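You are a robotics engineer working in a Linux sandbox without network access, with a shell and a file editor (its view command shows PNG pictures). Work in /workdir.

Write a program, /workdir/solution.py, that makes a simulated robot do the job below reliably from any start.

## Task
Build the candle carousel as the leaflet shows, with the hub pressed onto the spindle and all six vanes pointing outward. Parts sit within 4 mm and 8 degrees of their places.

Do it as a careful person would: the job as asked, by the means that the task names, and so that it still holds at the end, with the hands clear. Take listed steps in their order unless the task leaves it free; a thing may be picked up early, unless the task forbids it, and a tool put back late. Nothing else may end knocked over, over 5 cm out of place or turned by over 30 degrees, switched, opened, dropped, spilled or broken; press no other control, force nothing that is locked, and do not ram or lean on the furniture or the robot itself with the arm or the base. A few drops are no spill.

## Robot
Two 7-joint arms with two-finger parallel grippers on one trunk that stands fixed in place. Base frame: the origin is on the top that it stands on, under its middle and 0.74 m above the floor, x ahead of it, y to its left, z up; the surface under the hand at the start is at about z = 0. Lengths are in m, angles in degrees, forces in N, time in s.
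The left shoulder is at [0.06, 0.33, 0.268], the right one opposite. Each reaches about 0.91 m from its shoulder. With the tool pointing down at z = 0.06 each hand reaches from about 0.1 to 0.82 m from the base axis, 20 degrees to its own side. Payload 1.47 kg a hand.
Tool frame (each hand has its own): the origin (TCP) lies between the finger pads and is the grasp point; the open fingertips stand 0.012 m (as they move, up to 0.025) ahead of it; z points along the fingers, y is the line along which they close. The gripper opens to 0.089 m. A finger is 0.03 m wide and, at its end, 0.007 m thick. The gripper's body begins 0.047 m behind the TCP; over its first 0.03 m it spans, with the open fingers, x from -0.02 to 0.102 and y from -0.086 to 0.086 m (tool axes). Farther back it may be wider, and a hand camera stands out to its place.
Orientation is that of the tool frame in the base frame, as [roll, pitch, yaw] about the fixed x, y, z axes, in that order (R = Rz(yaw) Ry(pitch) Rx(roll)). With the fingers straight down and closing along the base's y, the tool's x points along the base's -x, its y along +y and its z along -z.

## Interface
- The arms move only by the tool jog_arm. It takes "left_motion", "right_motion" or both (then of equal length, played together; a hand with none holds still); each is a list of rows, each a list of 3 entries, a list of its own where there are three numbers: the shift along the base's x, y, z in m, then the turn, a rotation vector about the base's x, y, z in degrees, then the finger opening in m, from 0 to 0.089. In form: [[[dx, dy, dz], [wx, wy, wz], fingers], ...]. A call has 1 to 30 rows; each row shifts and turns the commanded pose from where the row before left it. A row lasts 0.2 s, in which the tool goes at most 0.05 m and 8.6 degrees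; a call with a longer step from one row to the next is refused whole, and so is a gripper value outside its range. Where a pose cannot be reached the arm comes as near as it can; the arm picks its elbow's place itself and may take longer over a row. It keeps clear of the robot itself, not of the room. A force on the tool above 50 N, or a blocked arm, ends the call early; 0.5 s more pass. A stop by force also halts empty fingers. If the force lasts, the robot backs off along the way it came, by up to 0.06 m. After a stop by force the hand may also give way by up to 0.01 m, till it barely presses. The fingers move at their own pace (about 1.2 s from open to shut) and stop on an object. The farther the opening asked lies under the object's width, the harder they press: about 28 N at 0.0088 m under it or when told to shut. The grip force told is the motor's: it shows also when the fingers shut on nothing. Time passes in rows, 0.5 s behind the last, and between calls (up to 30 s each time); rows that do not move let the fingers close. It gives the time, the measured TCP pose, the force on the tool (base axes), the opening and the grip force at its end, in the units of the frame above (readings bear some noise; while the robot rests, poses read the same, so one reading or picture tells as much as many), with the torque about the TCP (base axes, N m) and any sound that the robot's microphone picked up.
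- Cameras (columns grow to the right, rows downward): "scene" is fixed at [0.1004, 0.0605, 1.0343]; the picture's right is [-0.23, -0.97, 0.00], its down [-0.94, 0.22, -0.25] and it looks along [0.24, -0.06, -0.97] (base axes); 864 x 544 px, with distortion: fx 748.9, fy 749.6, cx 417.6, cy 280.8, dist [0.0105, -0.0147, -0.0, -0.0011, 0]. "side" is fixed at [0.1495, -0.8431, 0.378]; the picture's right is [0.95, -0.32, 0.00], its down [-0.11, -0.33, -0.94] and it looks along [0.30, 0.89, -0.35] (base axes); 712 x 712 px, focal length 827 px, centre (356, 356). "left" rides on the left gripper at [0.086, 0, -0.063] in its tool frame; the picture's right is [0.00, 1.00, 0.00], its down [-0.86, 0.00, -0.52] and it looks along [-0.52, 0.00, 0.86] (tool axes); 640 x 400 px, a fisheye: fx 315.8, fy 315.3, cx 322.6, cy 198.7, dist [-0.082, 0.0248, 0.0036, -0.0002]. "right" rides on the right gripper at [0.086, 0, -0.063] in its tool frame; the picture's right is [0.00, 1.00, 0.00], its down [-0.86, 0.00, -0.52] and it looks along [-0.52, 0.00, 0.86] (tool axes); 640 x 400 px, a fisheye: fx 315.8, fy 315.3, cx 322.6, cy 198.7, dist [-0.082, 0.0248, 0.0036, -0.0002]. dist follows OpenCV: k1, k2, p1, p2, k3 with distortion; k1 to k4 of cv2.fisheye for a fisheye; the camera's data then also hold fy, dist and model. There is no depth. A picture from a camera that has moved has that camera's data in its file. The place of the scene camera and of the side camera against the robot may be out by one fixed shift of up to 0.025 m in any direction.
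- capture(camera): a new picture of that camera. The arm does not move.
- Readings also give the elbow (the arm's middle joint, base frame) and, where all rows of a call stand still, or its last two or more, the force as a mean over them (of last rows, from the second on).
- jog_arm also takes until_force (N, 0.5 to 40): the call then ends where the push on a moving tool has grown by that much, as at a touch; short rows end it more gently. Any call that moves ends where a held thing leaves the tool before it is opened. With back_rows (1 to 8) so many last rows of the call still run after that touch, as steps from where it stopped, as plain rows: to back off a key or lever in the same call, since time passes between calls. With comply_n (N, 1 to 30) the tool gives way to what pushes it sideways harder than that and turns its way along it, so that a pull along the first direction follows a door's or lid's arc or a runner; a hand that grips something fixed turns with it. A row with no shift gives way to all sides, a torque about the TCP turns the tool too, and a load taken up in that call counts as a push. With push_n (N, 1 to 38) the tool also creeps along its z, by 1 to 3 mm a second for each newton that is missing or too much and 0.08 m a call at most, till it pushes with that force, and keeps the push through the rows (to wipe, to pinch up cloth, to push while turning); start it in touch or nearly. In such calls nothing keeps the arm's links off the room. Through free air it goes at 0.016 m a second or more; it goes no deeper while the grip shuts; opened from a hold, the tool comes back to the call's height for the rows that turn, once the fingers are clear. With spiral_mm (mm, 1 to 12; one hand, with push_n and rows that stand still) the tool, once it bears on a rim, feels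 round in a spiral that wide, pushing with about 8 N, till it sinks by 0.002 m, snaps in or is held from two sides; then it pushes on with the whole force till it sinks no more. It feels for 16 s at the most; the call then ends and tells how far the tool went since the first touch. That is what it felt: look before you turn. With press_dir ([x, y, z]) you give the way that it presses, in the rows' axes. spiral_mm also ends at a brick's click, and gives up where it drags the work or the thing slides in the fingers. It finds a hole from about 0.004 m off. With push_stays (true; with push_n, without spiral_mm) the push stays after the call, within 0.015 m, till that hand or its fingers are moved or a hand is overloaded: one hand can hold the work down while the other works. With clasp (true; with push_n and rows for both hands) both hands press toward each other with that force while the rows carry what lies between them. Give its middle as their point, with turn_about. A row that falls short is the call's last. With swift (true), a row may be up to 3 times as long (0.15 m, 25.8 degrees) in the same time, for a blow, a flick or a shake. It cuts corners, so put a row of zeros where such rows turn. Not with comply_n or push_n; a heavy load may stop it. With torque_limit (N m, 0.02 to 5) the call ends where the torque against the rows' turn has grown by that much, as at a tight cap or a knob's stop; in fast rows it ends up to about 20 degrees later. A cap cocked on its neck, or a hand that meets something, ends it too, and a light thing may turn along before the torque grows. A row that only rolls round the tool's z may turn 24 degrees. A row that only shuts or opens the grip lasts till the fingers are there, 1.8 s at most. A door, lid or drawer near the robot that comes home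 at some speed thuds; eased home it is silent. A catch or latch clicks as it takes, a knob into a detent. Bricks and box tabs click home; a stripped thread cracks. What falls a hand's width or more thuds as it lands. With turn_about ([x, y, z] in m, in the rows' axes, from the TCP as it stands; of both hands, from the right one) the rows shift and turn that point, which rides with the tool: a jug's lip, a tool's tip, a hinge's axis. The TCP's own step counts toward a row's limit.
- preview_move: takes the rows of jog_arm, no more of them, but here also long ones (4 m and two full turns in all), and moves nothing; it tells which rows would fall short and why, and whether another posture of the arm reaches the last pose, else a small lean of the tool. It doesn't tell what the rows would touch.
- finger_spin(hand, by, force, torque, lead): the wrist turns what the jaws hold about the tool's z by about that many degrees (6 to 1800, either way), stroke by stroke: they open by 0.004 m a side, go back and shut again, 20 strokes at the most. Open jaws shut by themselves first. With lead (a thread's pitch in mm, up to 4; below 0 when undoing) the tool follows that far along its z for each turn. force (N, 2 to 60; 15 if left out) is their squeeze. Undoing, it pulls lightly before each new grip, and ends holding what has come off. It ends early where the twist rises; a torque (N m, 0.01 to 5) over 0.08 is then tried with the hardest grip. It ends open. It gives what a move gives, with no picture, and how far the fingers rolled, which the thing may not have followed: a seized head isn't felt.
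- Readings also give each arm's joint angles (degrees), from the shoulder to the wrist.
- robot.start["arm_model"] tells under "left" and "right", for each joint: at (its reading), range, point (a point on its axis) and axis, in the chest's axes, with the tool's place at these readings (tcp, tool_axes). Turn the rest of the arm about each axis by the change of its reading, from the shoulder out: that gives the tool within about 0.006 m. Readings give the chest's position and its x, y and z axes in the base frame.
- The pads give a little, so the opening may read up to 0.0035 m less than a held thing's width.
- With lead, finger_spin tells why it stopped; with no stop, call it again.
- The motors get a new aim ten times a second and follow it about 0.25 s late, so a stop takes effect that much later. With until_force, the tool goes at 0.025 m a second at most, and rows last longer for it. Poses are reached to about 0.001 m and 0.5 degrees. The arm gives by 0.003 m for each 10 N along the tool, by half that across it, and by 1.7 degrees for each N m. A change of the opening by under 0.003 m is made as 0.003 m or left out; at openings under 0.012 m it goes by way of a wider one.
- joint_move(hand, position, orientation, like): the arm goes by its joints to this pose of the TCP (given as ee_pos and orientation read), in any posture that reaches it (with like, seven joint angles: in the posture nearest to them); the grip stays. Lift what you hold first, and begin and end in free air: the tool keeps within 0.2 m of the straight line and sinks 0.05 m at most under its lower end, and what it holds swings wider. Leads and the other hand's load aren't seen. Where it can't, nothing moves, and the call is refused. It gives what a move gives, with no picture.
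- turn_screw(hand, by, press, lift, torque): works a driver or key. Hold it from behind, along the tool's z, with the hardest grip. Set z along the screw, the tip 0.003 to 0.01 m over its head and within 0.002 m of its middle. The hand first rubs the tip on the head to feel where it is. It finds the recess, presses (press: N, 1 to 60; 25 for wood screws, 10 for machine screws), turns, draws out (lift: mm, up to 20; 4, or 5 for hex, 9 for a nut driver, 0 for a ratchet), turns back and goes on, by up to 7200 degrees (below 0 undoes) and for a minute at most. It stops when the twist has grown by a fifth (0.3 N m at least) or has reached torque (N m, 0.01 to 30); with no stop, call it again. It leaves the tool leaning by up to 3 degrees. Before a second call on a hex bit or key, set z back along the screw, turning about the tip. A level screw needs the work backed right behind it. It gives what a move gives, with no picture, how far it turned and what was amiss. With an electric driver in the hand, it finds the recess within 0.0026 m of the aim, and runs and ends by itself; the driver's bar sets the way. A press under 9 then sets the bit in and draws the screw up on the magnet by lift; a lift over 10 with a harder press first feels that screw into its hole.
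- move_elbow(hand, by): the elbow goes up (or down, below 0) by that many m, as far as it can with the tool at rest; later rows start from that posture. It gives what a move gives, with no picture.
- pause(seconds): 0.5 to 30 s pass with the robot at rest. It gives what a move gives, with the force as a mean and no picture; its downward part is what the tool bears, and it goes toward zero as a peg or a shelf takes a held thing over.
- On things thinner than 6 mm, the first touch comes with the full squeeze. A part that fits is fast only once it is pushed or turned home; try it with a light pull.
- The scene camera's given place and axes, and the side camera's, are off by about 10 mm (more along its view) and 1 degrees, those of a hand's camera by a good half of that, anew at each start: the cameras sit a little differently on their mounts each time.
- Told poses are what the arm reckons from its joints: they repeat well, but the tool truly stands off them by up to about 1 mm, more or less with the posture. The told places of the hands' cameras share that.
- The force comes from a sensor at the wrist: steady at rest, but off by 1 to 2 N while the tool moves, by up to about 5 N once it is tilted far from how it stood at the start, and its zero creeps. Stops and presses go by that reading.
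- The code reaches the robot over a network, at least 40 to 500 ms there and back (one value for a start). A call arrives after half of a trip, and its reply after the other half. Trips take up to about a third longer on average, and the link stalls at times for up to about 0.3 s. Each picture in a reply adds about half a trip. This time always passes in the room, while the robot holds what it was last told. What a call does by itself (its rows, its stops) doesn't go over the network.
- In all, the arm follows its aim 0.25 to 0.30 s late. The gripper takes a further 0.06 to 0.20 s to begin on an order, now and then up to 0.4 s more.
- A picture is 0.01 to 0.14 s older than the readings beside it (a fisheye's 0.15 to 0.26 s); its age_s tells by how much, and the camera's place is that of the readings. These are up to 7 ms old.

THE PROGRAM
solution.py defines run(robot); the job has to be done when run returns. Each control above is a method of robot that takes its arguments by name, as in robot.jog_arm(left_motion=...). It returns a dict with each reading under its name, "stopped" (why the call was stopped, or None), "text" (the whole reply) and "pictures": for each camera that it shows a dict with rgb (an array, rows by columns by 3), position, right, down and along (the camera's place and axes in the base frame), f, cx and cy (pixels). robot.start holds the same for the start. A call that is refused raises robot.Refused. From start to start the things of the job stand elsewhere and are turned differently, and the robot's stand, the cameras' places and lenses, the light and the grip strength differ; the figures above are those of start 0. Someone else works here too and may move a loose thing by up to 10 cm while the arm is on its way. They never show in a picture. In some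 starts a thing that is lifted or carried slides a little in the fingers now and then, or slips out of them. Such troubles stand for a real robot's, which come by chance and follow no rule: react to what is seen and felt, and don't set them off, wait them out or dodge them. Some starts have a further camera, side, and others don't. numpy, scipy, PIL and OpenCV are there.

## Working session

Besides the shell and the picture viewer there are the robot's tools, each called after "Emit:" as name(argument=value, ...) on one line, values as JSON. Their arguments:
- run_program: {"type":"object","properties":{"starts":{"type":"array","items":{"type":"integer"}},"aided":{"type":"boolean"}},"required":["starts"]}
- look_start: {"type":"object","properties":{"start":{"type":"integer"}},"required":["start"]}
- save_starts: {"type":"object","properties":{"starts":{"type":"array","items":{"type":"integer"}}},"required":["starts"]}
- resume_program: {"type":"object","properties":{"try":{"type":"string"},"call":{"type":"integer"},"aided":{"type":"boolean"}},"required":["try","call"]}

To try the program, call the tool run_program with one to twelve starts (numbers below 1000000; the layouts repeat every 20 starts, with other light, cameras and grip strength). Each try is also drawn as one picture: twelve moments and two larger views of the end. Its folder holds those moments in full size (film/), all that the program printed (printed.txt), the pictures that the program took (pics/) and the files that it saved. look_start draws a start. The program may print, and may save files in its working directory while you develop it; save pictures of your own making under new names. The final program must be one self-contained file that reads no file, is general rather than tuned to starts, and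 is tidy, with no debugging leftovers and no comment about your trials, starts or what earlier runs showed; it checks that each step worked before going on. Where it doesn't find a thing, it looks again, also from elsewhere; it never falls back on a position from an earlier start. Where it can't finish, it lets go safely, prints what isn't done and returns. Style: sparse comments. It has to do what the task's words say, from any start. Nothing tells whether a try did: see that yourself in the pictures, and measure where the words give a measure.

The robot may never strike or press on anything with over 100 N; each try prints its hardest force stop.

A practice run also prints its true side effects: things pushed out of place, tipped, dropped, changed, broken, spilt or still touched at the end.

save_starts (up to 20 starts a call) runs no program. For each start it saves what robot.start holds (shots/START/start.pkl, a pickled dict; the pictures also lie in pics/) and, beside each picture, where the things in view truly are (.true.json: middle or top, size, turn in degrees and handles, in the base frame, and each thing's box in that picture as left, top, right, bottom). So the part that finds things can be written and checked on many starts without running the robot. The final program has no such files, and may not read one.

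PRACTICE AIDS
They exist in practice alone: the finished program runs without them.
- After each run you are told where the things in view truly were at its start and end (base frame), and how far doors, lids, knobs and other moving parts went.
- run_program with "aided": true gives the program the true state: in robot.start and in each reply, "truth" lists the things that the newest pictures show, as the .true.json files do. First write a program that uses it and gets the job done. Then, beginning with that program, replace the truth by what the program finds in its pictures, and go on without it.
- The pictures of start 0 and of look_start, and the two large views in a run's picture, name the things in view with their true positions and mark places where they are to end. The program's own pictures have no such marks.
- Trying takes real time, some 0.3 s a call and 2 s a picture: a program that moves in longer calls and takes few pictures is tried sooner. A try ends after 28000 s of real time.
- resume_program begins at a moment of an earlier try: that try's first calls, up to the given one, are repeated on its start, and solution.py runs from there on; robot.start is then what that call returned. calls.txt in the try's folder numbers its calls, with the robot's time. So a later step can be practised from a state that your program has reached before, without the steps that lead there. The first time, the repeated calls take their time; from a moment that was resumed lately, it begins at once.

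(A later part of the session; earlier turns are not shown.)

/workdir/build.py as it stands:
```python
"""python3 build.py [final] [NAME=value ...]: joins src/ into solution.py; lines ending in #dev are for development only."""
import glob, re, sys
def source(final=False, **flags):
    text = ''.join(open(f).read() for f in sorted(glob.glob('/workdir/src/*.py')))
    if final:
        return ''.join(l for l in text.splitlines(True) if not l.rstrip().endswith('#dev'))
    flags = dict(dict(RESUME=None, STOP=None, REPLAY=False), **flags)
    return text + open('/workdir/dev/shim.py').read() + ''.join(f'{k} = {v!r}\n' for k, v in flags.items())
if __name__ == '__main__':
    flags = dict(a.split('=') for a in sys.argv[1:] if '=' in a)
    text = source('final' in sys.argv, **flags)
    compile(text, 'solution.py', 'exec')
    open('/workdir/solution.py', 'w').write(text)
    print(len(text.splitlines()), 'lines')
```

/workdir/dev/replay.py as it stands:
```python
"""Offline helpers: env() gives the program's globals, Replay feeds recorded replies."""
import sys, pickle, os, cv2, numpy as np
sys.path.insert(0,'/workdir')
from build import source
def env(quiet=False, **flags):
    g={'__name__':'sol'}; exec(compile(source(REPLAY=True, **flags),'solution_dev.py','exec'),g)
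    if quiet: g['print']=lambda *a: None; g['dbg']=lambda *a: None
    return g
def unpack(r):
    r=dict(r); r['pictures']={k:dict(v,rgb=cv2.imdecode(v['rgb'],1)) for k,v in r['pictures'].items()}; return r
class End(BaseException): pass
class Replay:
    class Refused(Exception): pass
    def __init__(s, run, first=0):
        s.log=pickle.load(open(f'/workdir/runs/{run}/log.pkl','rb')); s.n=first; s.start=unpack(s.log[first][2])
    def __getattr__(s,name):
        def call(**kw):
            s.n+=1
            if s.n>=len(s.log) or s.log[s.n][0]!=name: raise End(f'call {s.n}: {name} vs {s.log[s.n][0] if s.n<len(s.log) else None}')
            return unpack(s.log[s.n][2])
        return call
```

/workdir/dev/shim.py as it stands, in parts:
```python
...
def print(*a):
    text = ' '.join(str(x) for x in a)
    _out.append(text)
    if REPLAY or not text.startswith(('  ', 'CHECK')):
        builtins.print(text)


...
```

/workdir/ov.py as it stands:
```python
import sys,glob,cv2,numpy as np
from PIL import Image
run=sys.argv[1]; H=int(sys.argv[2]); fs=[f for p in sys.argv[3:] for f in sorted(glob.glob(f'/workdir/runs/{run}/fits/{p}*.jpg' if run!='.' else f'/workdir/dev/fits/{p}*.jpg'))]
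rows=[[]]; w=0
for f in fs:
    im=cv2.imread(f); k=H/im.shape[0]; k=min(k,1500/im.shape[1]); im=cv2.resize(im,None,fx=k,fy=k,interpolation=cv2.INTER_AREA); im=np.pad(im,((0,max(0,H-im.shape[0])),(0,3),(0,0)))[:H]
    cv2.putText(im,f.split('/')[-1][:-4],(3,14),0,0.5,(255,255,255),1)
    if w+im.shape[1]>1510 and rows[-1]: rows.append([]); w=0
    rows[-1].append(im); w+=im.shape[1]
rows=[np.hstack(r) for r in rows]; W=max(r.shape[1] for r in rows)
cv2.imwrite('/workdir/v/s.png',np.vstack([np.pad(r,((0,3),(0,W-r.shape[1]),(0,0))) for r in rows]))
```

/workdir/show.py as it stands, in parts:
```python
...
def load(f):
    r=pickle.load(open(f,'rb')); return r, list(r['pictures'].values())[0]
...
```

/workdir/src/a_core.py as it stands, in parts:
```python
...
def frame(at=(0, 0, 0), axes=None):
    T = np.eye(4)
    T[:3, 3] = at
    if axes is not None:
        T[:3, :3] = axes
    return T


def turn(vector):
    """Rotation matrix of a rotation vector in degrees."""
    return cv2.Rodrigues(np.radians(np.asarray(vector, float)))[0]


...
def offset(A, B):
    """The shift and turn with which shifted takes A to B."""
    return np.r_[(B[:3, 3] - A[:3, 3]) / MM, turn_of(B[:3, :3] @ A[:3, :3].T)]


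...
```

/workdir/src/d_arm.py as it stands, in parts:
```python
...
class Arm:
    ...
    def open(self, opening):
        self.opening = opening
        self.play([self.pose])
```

```bash
cd /workdir; grep -v capture runs/008_start0/trace.txt | sed -E 's/ err \[[^]]*\]//; s/ q\[[^]]*\]//; s/ +/ /g' | cut -c1-210 | sed -n '1,66p'
```

```text
 plan right cost 1.02 [261.26 216.98 25.04] yaw -31.1 lean [0.03 0.06] [388.02 6.92 192.33] yaw 83.9 lean [-0.07 0.13]
 #98 t241 jog l 23r p[389.2 480.8 360.2] o[179.7 0.1 -49.9] F[-0.2 -0.1 -0.2] gap 30.0/0 e0.55 
 #99 t245 jog r 19r p[369.6 -17.8 293.9] o[-179.8 20.4 160. ] F[-0.3 -0.2 0.4] gap 69.9/0 e0.54 
 #101 t251 jog r 20r p[398.6 -12.2 293.7] o[179.8 19.5 40.3] F[-0.2 -0.3 -0.1] gap 69.9/0 e0.51 
 base: score 0.87 n 225 x [ 0.94 -0.04 0.12 0.01 -0.03 -0.22] [385.12 -25.17 0.12] yaw 83.7 lean [ 0.01 -0.03]
 pillar: score 0.83 n 142 x [ 0.11 -0.13 -0.23 -0.07 -0.06 0. ] [378.42 -86.93 6.87] yaw 83.7 lean [-0.06 -0.08]
 top [-61.92 0.08 183.77]
 pillar: score 0.81 n 121 x [ 0.25 -0.11 -0.57 -0.17 -0.14 0. ] [392.19 36.34 6.57] yaw 83.7 lean [-0.16 -0.17]
 top [ 62.39 0.23 183.43]
 spindle: score 0.78 n 125 x [ 0.03 -0.4 0.77 -0.02 -0.36 0. ] [385.16 -25.57 6.89] yaw 83.7 lean [-0.01 -0.39]
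 top [ -0.47 1.32 226.76]
 #103 t256 jog r 15r p[263. 216.8 80.4] o[-180. 0.3 -31.1] F[-0.2 -0.2 0.2] gap 44.1/0 e0.41 
 bridge: score 0.92 n 96 x [ 1.31 1.38 -0.53 -0.07 -0.11 -0.07] [235.14 234.9 -0.53] yaw 148.9 lean [-0.07 -0.11]
 #105 t258 jog r 3r p[262.6 218.7 65.8] o[-179.9 -0.1 -31. ] F[-0.2 -0.1 0.3] gap 44.1/0 e0.40 
 #106 t261 jog r 8r {'until_force': 8} p[263.3 218.1 29.3] o[-179.9 -0.1 -31.1] F[-0.3 -0.1 0.3] gap 44.1/0 e0.41 
 bridge: score 0.78 n 56 x [ 0.13 0.22 -0.46 -0.01 -0.01 0.04] [235.27 235.12 -0.46] yaw 148.9 lean [-0.01 -0.01]
 #108 t263 jog r 3r p[263.5 219.3 25.9] o[-179.9 -0.1 -31. ] F[-0.3 -0.2 0.3] gap 44.1/0 e0.41 
 #109 t265 jog r 1r p[263.5 219.3 26. ] o[-179.9 -0.1 -31. ] F[-0.3 -0.2 0.2] gap 22.1/28 e0.41 
 #110 t267 jog r 6r p[263.7 219. 56.1] o[-179.9 -0.2 -31. ] F[-0.3 -0.1 0.1] gap 22.1/28 e0.42 
 #111 t274 jog r 30r p[373.6 60. 268.8] o[179.9 0.1 83.7] F[-0.1 -0.3 0.1] gap 22.1/28 e0.55 
 #112 t276 jog r 5r p[388.3 6.7 269. ] o[179.9 0.1 83.7] F[-0.2 -0.2 0.1] gap 22.1/28 e0.56 
 held bridge: score 0.77 n 48 x [-0.3 0.02 -0.28 -0.01 0.27 -0.11] [-32.06 0.08 26.06] yaw 179.9 lean [-0.01 0.15]
 base: score 0.87 n 181 x [ 0.22 -0.35 -0.21 -0.06 -0.01 0.02] [385.35 -25.52 -0.21] yaw 83.7 lean [-0.06 -0.01]
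 #114 t278 jog r 3r p[387.7 7.5 259.1] o[-179.6 0.1 83.7] F[-0.2 -0.1 0.2] gap 22.1/28 e0.56 
 #115 t280 jog r 3r p[387.5 7.3 254.9] o[-180. 0.6 84.3] F[-0.3 -0.2 0.2] gap 22.1/28 e0.56 
 #116 t281 jog r 3r p[387. 7.6 251.8] o[179.9 0.1 83.8] F[-0.1 -0.1 0.1] gap 22.1/28 e0.56 
 #117 t284 jog r 10r {'until_force': 4} p[388.4 7.5 237.1] o[-179.6 0.1 83.8] F[-0.3 -0.2 0.1] gap 22.1/28 e0.56 
False
 #119 t286 jog r 3r p[389.7 7.5 216.9] o[-179.5 0.6 84.3] F[-0.2 -0.3 0.2] gap 22.1/28 e0.56 
 #120 t288 jog r 3r p[388.8 8.1 212.9] o[179.9 0.1 83.8] F[-0.2 -0.4 0.1] gap 22.1/28 e0.56 
 #121 t290 jog r 3r p[389.5 7.6 211.3] o[179.9 0.1 83.8] F[-0.3 -0.3 0.2] gap 22.1/28 e0.56 
 #122 t294 jog r 17r {'until_force': 12} p[390.7 8.9 192.1] o[-179.5 0.1 84.2] F[-0.7 -0.9 10.2] gap 22.1/27 e0.56 
 inserted [1.43 1.16 0.08 0.21 0.32 0.23] [-0.7 -0.9 10.2] [386.26 -23.81 166.03] yaw -95.8 lean [0.06 0.47]
 held bridge: score 0.37 n 23 x [-0.47 0.03 0.15 -0.02 0.36 -0.04] [-32.19 0.06 26.54] yaw 180.0 lean [-0.02 0.24]
 #124 t297 jog r 1r p[390.6 8.5 192. ] o[-179.5 0.1 84.2] F[-0.1 -0.2 0.3] gap 43.7/0 e0.56 
 #125 t299 jog r 8r p[389.9 6.8 242.3] o[-179.5 0.6 84.2] F[-0.2 -0.2 0.2] gap 43.7/0 e0.56 
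 bridge: score 0.55 n 44 x [-0.37 1.83 0.47 -0.55 0.91 -0.32] [385.71 -21.99 166.52] yaw -96.2 lean [-0.69 1.07]
 result [ 0.86 3.07 0.47 -0.55 0.91 -0.14]
CHECKPOINT 127
 plan left cost 1.02 [439.67 279.98 63.36] yaw 59.9 lean [-6.17 2.82] [334.05 38.56 85.71] yaw 173.7 lean [-1.16 -9.95]
 #128 t307 jog r 23r p[ 390.6 -478.9 361. ] o[179.9 -0.3 50.2] F[-0.4 -0.1 0.4] gap 43.7/0 e0.46 
 #129 t312 jog l 20r p[440.2 279.1 117. ] o[179.4 6.8 60.3] F[-0.2 0.2 0. ] gap 32.8/0 e0.56 
 taper: score 0.70 n 31 x [-2.73 -3.01 0.29 0.28 0.37 0. ] [439.23 279.58 4.29] yaw 0.0 lean [0.28 0.37]
 #131 t314 jog l 3r p[440.1 280.1 103.8] o[-179.7 10. 60. ] F[-0.2 0.4 0.2] gap 32.8/0 e0.56 
 #132 t317 jog l 8r {'until_force': 8} p[439.4 279. 67.7] o[-179.6 10. 60. ] F[-0.2 0.2 0.2] gap 32.8/0 e0.56 
 taper: score 0.79 n 33 x [ 0.83 0.47 0.44 -0.11 -0.33 0. ] [440.07 280.05 4.44] yaw 0.0 lean [-0.11 -0.33]
 #134 t319 jog l 3r p[440. 281. 63.6] o[179.9 9.8 60.4] F[-0.1 0.1 0. ] gap 32.8/0 e0.56 
 #135 t321 jog l 1r p[440.1 280.9 63.7] o[179.9 9.8 60.4] F[-0.1 0.1 0.2] gap 13.7/4 e0.56 
 #136 t323 jog l 6r p[440.9 280.1 93.9] o[179.8 9.8 60.4] F[-0.4 0.2 -0.4] gap 13.7/4 e0.56 
 #137 t330 jog l 30r p[359.6 160.1 153. ] o[-174.9 -3.3 -96.9] F[-0.6 0. -0.1] gap 13.7/4 e0.56 
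 #138 t335 jog l 21r p[333.1 38.9 153.7] o[-179.7 9.8 173.9] F[-0.4 -0.3 0. ] gap 13.7/3 e0.57 
 held taper: score 0.67 n 26 x [-0.2 -0.07 0.28 0.25 -0.25 -0.06] [ 9.16 -0.33 59.22] yaw 60.3 lean [0.25 9.6 ]
 base: score 0.76 n 138 x [ 0.3 1.48 -0.4 0.07 0.11 0.3 ] [385.64 -24.04 -0.4 ] yaw 84.0 lean [0.07 0.11]
 #140 t337 jog l 3r p[333.5 40.7 153.3] o[179.7 9.4 173.8] F[-0.4 -0.4 0.2] gap 13.7/3 e0.56 
 #141 t339 jog l 5r p[333.3 41. 117.7] o[179.6 9.7 174.2] F[-0.5 -0.5 0.3] gap 13.7/3 e0.56 
 held taper: score 0.69 n 27 x [-0.47 -0.03 0.37 0.15 -0.39 -0.03] [ 8.74 -0.18 59.34] yaw 60.3 lean [0.15 9.46]
 base: score 0.76 n 128 x [ 0.54 -0.25 -0.61 0.11 0.12 -0.03] [386.18 -24.28 -0.61] yaw 84.0 lean [0.11 0.12]
 #143 t342 jog l 3r p[334.2 39.8 107.5] o[179.5 9.2 174.2] F[-0.5 -0.6 0.2] gap 13.7/4 e0.57 
 #144 t343 jog l 3r p[333.6 40.1 102.9] o[180. 9.2 173.8] F[-0.4 -0.5 0.2] gap 13.7/4 e0.56 
 #145 t345 jog l 3r p[333.8 40.2 101. ] o[179.5 9.2 174.2] F[-0.4 -0.4 0.2] gap 13.7/4 e0.56 
 #146 t349 jog l 18r {'until_force': 12} p[334.1 39.8 77.6] o[179.6 9.4 173.8] F[0.1 0. 4.2] gap 13.7/4 e0.56 
 inserted [ 0.53 -0.43 -7.46 0.11 -0.13 -0.18] [0.1 0. 4.2] [335.31 39.09 18.16] yaw 113.8 lean [ 0.22 -0.01]
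 held taper: score 0.31 n 12 x [-1.45 0.05 -2.64 0.1 -0.19 -0.03] [ 7.96 -0.07 56.29] yaw 60.3 lean [0.11 9.66]
 #148 t352 jog l 1r p[333.8 39.7 77.3] o[179.5 9.2 173.7] F[-0.4 -0.6 0.2] gap 32.3/0 e0.56 
 #149 t354 jog l 8r p[333.8 40. 130.9] o[179.7 9.4 173.8] F[-0.4 -0.5 0.2] gap 32.3/0 e0.57 
 taper: score 0.77 n 34 x [-1.03 0.03 -0.5 -0.56 -1.81 -0.01] [334.37 39.01 25.11] yaw 113.7 lean [-0.45 -1.69]
```

```bash
cd /workdir && grep -v capture runs/008_start0/trace.txt | sed -E 's/ err \[[^]]*\]//; s/ q\[[^]]*\]//; s/ +/ /g' | cut -c1-210 | sed -n '67,$p' | grep -E "plan|inserted|result|held|until_force': 12|CHECK|#21[6-9]|#220|hub|1r p" | head -50; python3 ov.py 008_start0 330 102_sp 102_pil 113_held 123_held 126_bridge 220_hub 150_taper 142_held
```

```text
 result [-0.28 -0.4 -0.5 -0.55 -1.81 -0.25]
CHECKPOINT 151
 plan left cost 0.75 [439.36 153.38 63.73] yaw -59.7 lean [17.4 9. ] [322.61 -76.03 85.43] yaw -156.1 lean [ 8.23 -18.16]
 #153 t365 jog l 1r p[439.9 154. 118.4] o[-178.7 19.6 -59.5] F[-0.5 -0.4 -0.4] gap 32.3/0 e0.55 
 #159 t373 jog l 1r p[441. 151.7 64.2] o[-179.9 20.2 -59.4] F[-0.8 -0.4 -0.1] gap 13.7/3 e0.53 
 held taper: score 0.53 n 20 x [-1.12 -0.08 -0.3 0.05 -0.41 -0.02] [18.75 -0.14 56.38] yaw -61.5 lean [ 0.06 19.72]
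 held taper: score 0.47 n 18 x [-1.3 -0.08 -0.63 0.08 -0.45 -0.04] [18.51 -0.18 56.07] yaw -61.5 lean [ 0.1 19.68]
 #170 t400 jog l 17r {'until_force': 12} p[320.7 -76.3 76.3] o[ 180. 19.6 -156. ] F[-1.1 -1.2 4.1] gap 13.7/3 e0.53 
 inserted [ 0.01 -0.61 -8.05 -0.17 -0.15 -0.2 ] [-1.1 -1.2 4.1] [322.2 -76.34 17.79] yaw -96.1 lean [-0.16 -0. ]
 held taper: score 0.13 n 5 x [ 0.67 -0.11 0.31 0.15 0.29 -0.07] [21.23 -0.28 56.76] yaw -61.6 lean [ 0.17 20.42]
 #172 t402 jog l 1r p[320.6 -75.6 73.9] o[ 180. 19.6 -156. ] F[-0.4 -1.2 0.3] gap 32.3/0 e0.54 
 result [ 0.22 -0.63 -5.18 -1.02 0.83 -0.16]
CHECKPOINT 175
 plan left cost 0.90 [439.41 195.13 63.72] yaw -59.6 lean [9.66 3.31] [437.53 -87.55 85.54] yaw -5.9 lean [ 1.04 10.09]
 #183 t426 jog l 1r p[440.3 195.9 64.2] o[-180. 10. -59.7] F[-0.6 -0.4 -0.2] gap 13.7/3 e0.55 
 held taper: score 0.72 n 28 x [-0.28 -0.01 -0.78 -0.29 0.17 0.07] [10.2 0.3 58.58] yaw -60.3 lean [-0.3 10.03]
 held taper: score 0.56 n 22 x [-0.43 0.03 -0.48 -0.1 -0.08 0.03] [ 9.79 0.14 58.92] yaw -60.3 lean [-0.11 9.78]
 #193 t449 jog l 18r {'until_force': 12} p[437.9 -89. 78.2] o[-180. 9.4 -6. ] F[-0.5 1. 3.3] gap 13.7/3 e0.48 
 inserted [ 1.07 -0.83 -6.79 -0.09 -0.34 0.02] [-0.5 1. 3.3] [437.77 -89.48 18.64] yaw 53.8 lean [-0.18 -0.39]
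 held taper: score 0.08 n 3 x [ 0.39 -0.05 0.81 0.07 -0.02 -0.02] [10.68 -0.12 60.2 ] yaw -60.4 lean [0.07 9.84]
 #195 t451 jog l 1r p[436.8 -88.9 75.7] o[-179.5 9.3 -5.9] F[-0.4 0. 0. ] gap 32.3/0 e0.48 
 result [ 1.74 -0.97 -1.29 -0.39 0.1 0.11]
CHECKPOINT 198
 plan left cost 0.25 [438.05 236.15 63.49] yaw -43.3 lean [22.71 18.9 ] [448.8 26.82 85.27] yaw 23.8 lean [-12.19 27.4 ]
 #205 t471 jog l 1r p[439.9 238. 63.8] o[-179.9 29.8 -44.7] F[-0.4 0.1 -0.6] gap 13.7/3 e0.52 
 held taper: score 0.68 n 26 x [-0.76 -0.02 -0.23 -0.05 -0.23 0.05] [28.78 0.06 52.35] yaw -48.9 lean [-0.07 29.49]
 #212 t487 jog l 18r {'until_force': 12} p[450.9 26.9 77.4] o[-179.8 29.4 24. ] F[0.5 0.9 2.4] gap 13.7/4 e0.49 
 inserted [ 0.54 -0.06 -8.45 0.07 0.1 -0.22] [0.5 0.9 2.4] [449.93 26.35 18.18] yaw 68.8 lean [ 0.06 -0.06]
 held taper: score 0.21 n 8 x [-0. -0.02 0.06 -0.02 0.01 0.01] [29.76 -0. 52.52] yaw -49.0 lean [-0.02 29.73]
 #214 t490 jog l 1r p[450. 27. 76.7] o[-179.8 29.4 24. ] F[ 0.1 1.4 -0.3] gap 32.3/0 e0.49 
 result [-0.19 -0.51 -3.69 -0.24 -0.37 -0.16]
CHECKPOINT 217
 plan left cost 3.75 [176.16 52.28 24.17] yaw -120.5 lean [-0. 0.06] [385.17 -25.21 236.47] yaw -96.0 lean [-0.01 -0.16]
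 #218 t501 jog l 30r p[339.7 37.6 228.4] o[ 179.9 0.3 -120.2] F[-0.5 -0.2 0.1] gap 80.4/0 e0.57 
 #219 t505 jog l 15r p[175.7 52.4 78.6] o[ 179.7 0. -120.1] F[-0.3 -0.1 0.2] gap 80.4/0 e0.56 
 hub: score 0.03 n 4 x [-0.65 0.83 -0.02 0. -0. -4.19] [175.48 53.11 -0.02] yaw -4.6 lean [ 0. -0.]
<run_path>.Trouble: the hub is not where it was
```

View /workdir/v/s.png

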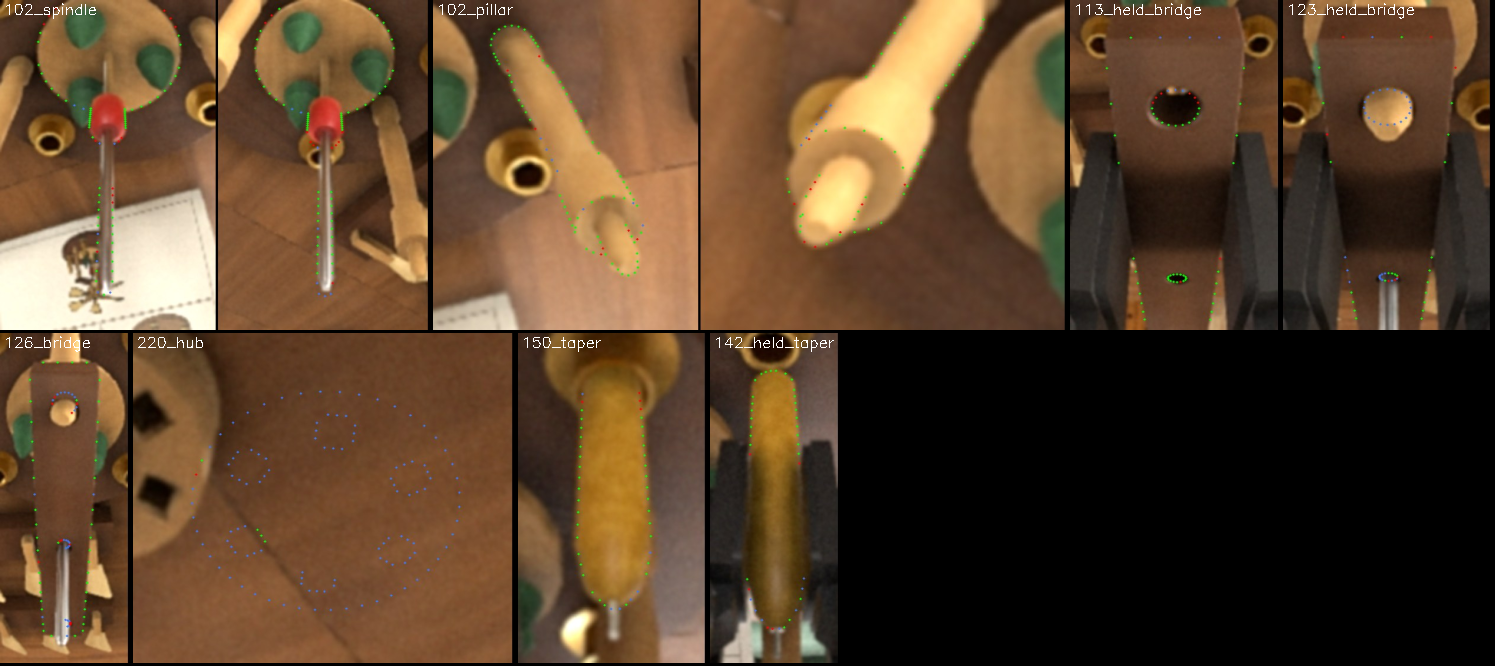

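```bash
cd /workdir && cat > moves.py <<'EOF'
"""When did things that are not in a hand change place, by the truth in an aided log."""
import sys,pickle,numpy as np
L=pickle.load(open(f'/workdir/runs/{sys.argv[1]}/log.pkl','rb')); last={}
for n,(name,kw,r) in enumerate(L):
    for t in r.get('truth') or []:
        if t['name'] in sys.argv[2:]:
            key=t['name']; v=(tuple(t['centre']),t['yaw'],t['tilt'])
            if last.get(key,(None,))[0]!=v: print(n,name,key,v,'last seen',last.get(key,(0,0))[1])
            last[key]=(v,n)
EOF
python3 moves.py 008_start0 'vane hub'; python3 - <<'EOF'
import pickle
L=pickle.load(open('/workdir/runs/008_start0/log.pkl','rb'))
for n in range(len(L)-4,len(L)): print(n,L[n][0],[ (t['name'],t['centre']) for t in L[n][2].get('truth',[]) if 'hub' in t['name']], len(L[n][2].get('truth',[])))
print(L[-2][2]['text'])
EOF
```

```text
0 start vane hub ((0.177, 0.053, 0.021), -120.0, 0) last seen 0
122 jog_arm vane hub ((0.214, 0.015, 0.021), -119.0, 0) last seen 121
120 pause [('vane hub', [0.177, 0.053, 0.021])] 16
121 jog_arm [('vane hub', [0.177, 0.053, 0.021])] 16
122 jog_arm [('vane hub', [0.214, 0.015, 0.021])] 16
123 capture [('vane hub', [0.214, 0.015, 0.021])] 16
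time: 505.2
left_ee_pos: [0.1757, 0.0524, 0.0786]
left_orientation: [179.7, 0.0, -120.1]
left_wrist_force: [-0.3, -0.1, 0.2]
left_mean force: [-0.31, -0.39, -0.21]
left_ft_torque: [0.0, -0.06, 0.02]
left_finger_gap: 0.0804
left_grasp_force: 0.1
left_joint angles: [57.5, -16.7, 10.8, 161.8, 5.7, 34.9, -57.0]
left_elbow: [0.033, 0.354, 0.564]
right_ee_pos: [0.3907, -0.4789, 0.361]
right_orientation: [180.0, -0.3, 50.2]
right_wrist_force: [-0.3, -0.3, 0.6]
right_mean force: [-0.25, -0.22, 0.6]
right_ft_torque: [0.05, -0.03, 0.0]
right_finger_gap: 0.0437
right_grasp_force: 0.0
right_joint angles: [65.1, -56.0, -50.3, 113.1, -41.3, 105.2, -32.4]
right_elbow: [0.0019, -0.5501, 0.46]
left joints allow a turn about the tool's z of: [130.0, -270.0]
chest position: [-0.0, 0.0001, 0.2679]
chest axes: [[1.0, 0.0, 0.0], [0.0, 1.0, 0.0], [0.0, 0.0, 1.0]]
```

```bash
cd /workdir/dev && cat > t7.py <<'EOF'
from replay import *
g=env(quiet=True); globals().update({k:v for k,v in g.items() if k not in('print','__name__')})
L=Replay('007_start0').log
def rd(r,s): return frame(r[s+'_ee_pos'],Rotation.from_euler('xyz',r[s+'_orientation'],degrees=True).as_matrix())
s='left'; C=rd(L[0][2],s); E=[]; Q=[]
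for n,(name,kw,r) in enumerate(L):
    if name=='jog_arm' and s+'_motion' in kw:
        for d,w,o in kw[s+'_motion']: C=frame(C[:3,3]+d,turn(w)@C[:3,:3])
        e=offset(C,rd(r,s)); Q.append(r[s+'_joint angles'])
        if 44<=n<=73 or r['stopped']: print(n,len(kw[s+'_motion']),e,r[s+'_joint angles'],'STOP' if r['stopped'] else '')
        if r['stopped']: break
        if abs(r[s+'_wrist_force'][2])<2: E.append(e)
E=np.array(E); print(E.mean(0),E.std(0),np.diff(E,axis=0).std(0))
EOF
python3 t7.py
```

```text
44 22 [-2.56 -0.92  1.16  0.01 -0.08  0.  ] [41.9, 9.4, 11.9, 99.4, -2.4, 71.4, 92.8] 
46 3 [-2.25 -0.66  1.26 -0.18  0.19 -0.03] [41.9, 9.7, 11.8, 99.0, -2.8, 71.9, 93.4] 
47 7 [-2.24 -0.6   0.92  0.07 -0.09 -0.07] [42.2, 12.5, 11.8, 107.2, -4.5, 61.0, 94.9] 
49 3 [-2.49 -0.87  0.93  0.03 -0.3  -0.14] [45.3, 12.6, 8.3, 108.4, -3.3, 59.2, 94.0] 
50 3 [-2.15 -0.44  0.53  0.18  0.04 -0.2 ] [45.1, 13.1, 8.3, 108.4, -3.0, 59.1, 93.7] 
51 3 [-2.21 -0.71  0.54 -0.34 -0.05  0.22] [45.1, 12.8, 8.3, 109.3, -2.9, 57.8, 94.2] 
52 14 [-1.96 -1.48  2.74 -0.25 -0.28  0.16] [45.3, 14.4, 8.2, 110.2, -3.8, 55.8, 94.4] 
54 1 [-1.96 -1.38  2.74 -0.25 -0.28  0.16] [45.3, 14.3, 8.2, 110.3, -3.7, 55.7, 94.4] 
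55 8 [-2.46 -0.98  0.84  0.22  0.1   0.17] [45.1, 11.5, 8.6, 104.8, -3.1, 64.6, 93.8] 
57 23 [-2.6  -0.06  0.91 -0.09 -0.01  0.13] [26.4, -18.0, -32.1, 134.5, -10.7, 62.1, -44.1] 
59 3 [-2.21  0.15  0.78 -0.25 -0.12  0.11] [26.2, -17.7, -32.9, 136.9, -10.3, 58.3, -44.9] 
60 8 [-1.91  0.16  0.76  0.08 -0.15  0.11] [26.3, -14.3, -33.7, 140.5, -9.7, 51.7, -45.5] 
62 3 [-1.53  0.06  1.27  0.19 -0.2   0.1 ] [26.2, -13.9, -34.0, 141.0, -9.7, 50.8, -45.8] 
63 1 [-1.53 -0.14  1.27 -0.02 -0.13  0.1 ] [26.2, -13.9, -34.1, 140.9, -9.3, 50.9, -46.1] 
64 6 [-1.83 -0.04  1.17 -0.02 -0.13  0.1 ] [25.7, -16.9, -32.7, 138.1, -10.2, 56.5, -45.2] 
65 28 [-1.64  0.14  0.67  0.01 -0.07  0.25] [53.4, -4.6, -11.6, 123.3, -1.3, 61.3, -53.4] 
67 3 [-1.45  0.07  0.57 -0.1  -0.11 -0.1 ] [53.4, -4.7, -11.7, 123.5, -0.8, 61.0, -54.3] 
68 4 [-2.37  0.31  0.74 -0.21 -0.16  0.06] [53.1, -3.4, -11.5, 126.3, -0.5, 56.9, -54.0] 
70 3 [-1.75 -0.18  1.22 -0.01 -0.24  0.07] [53.0, -2.3, -11.4, 126.8, -0.8, 55.5, -53.8] 
71 3 [-1.64  0.13  0.6  -0.19 -0.08  0.19] [52.9, -2.2, -11.5, 127.5, -0.2, 54.6, -54.4] 
72 3 [-1.43 -0.06  0.47  0.12 -0.07  0.21] [52.9, -1.8, -11.4, 127.4, -0.7, 54.5, -53.9] 
73 13 [-1.02 -0.84  3.85  0.45  0.14  0.22] [52.7, -0.2, -11.2, 128.5, -0.2, 52.0, -54.2] 
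117 16 [-2.93 -1.59 20.17 -0.03 -0.1   0.07] [68.9, -2.0, -19.1, 143.2, -13.5, 38.0, -95.9] STOP
[-2.13 -0.27  0.98 -0.01 -0.02  0.12] [0.6  0.39 0.78 0.17 0.13 0.14] [0.42 0.38 1.08 0.21 0.16 0.16]
```

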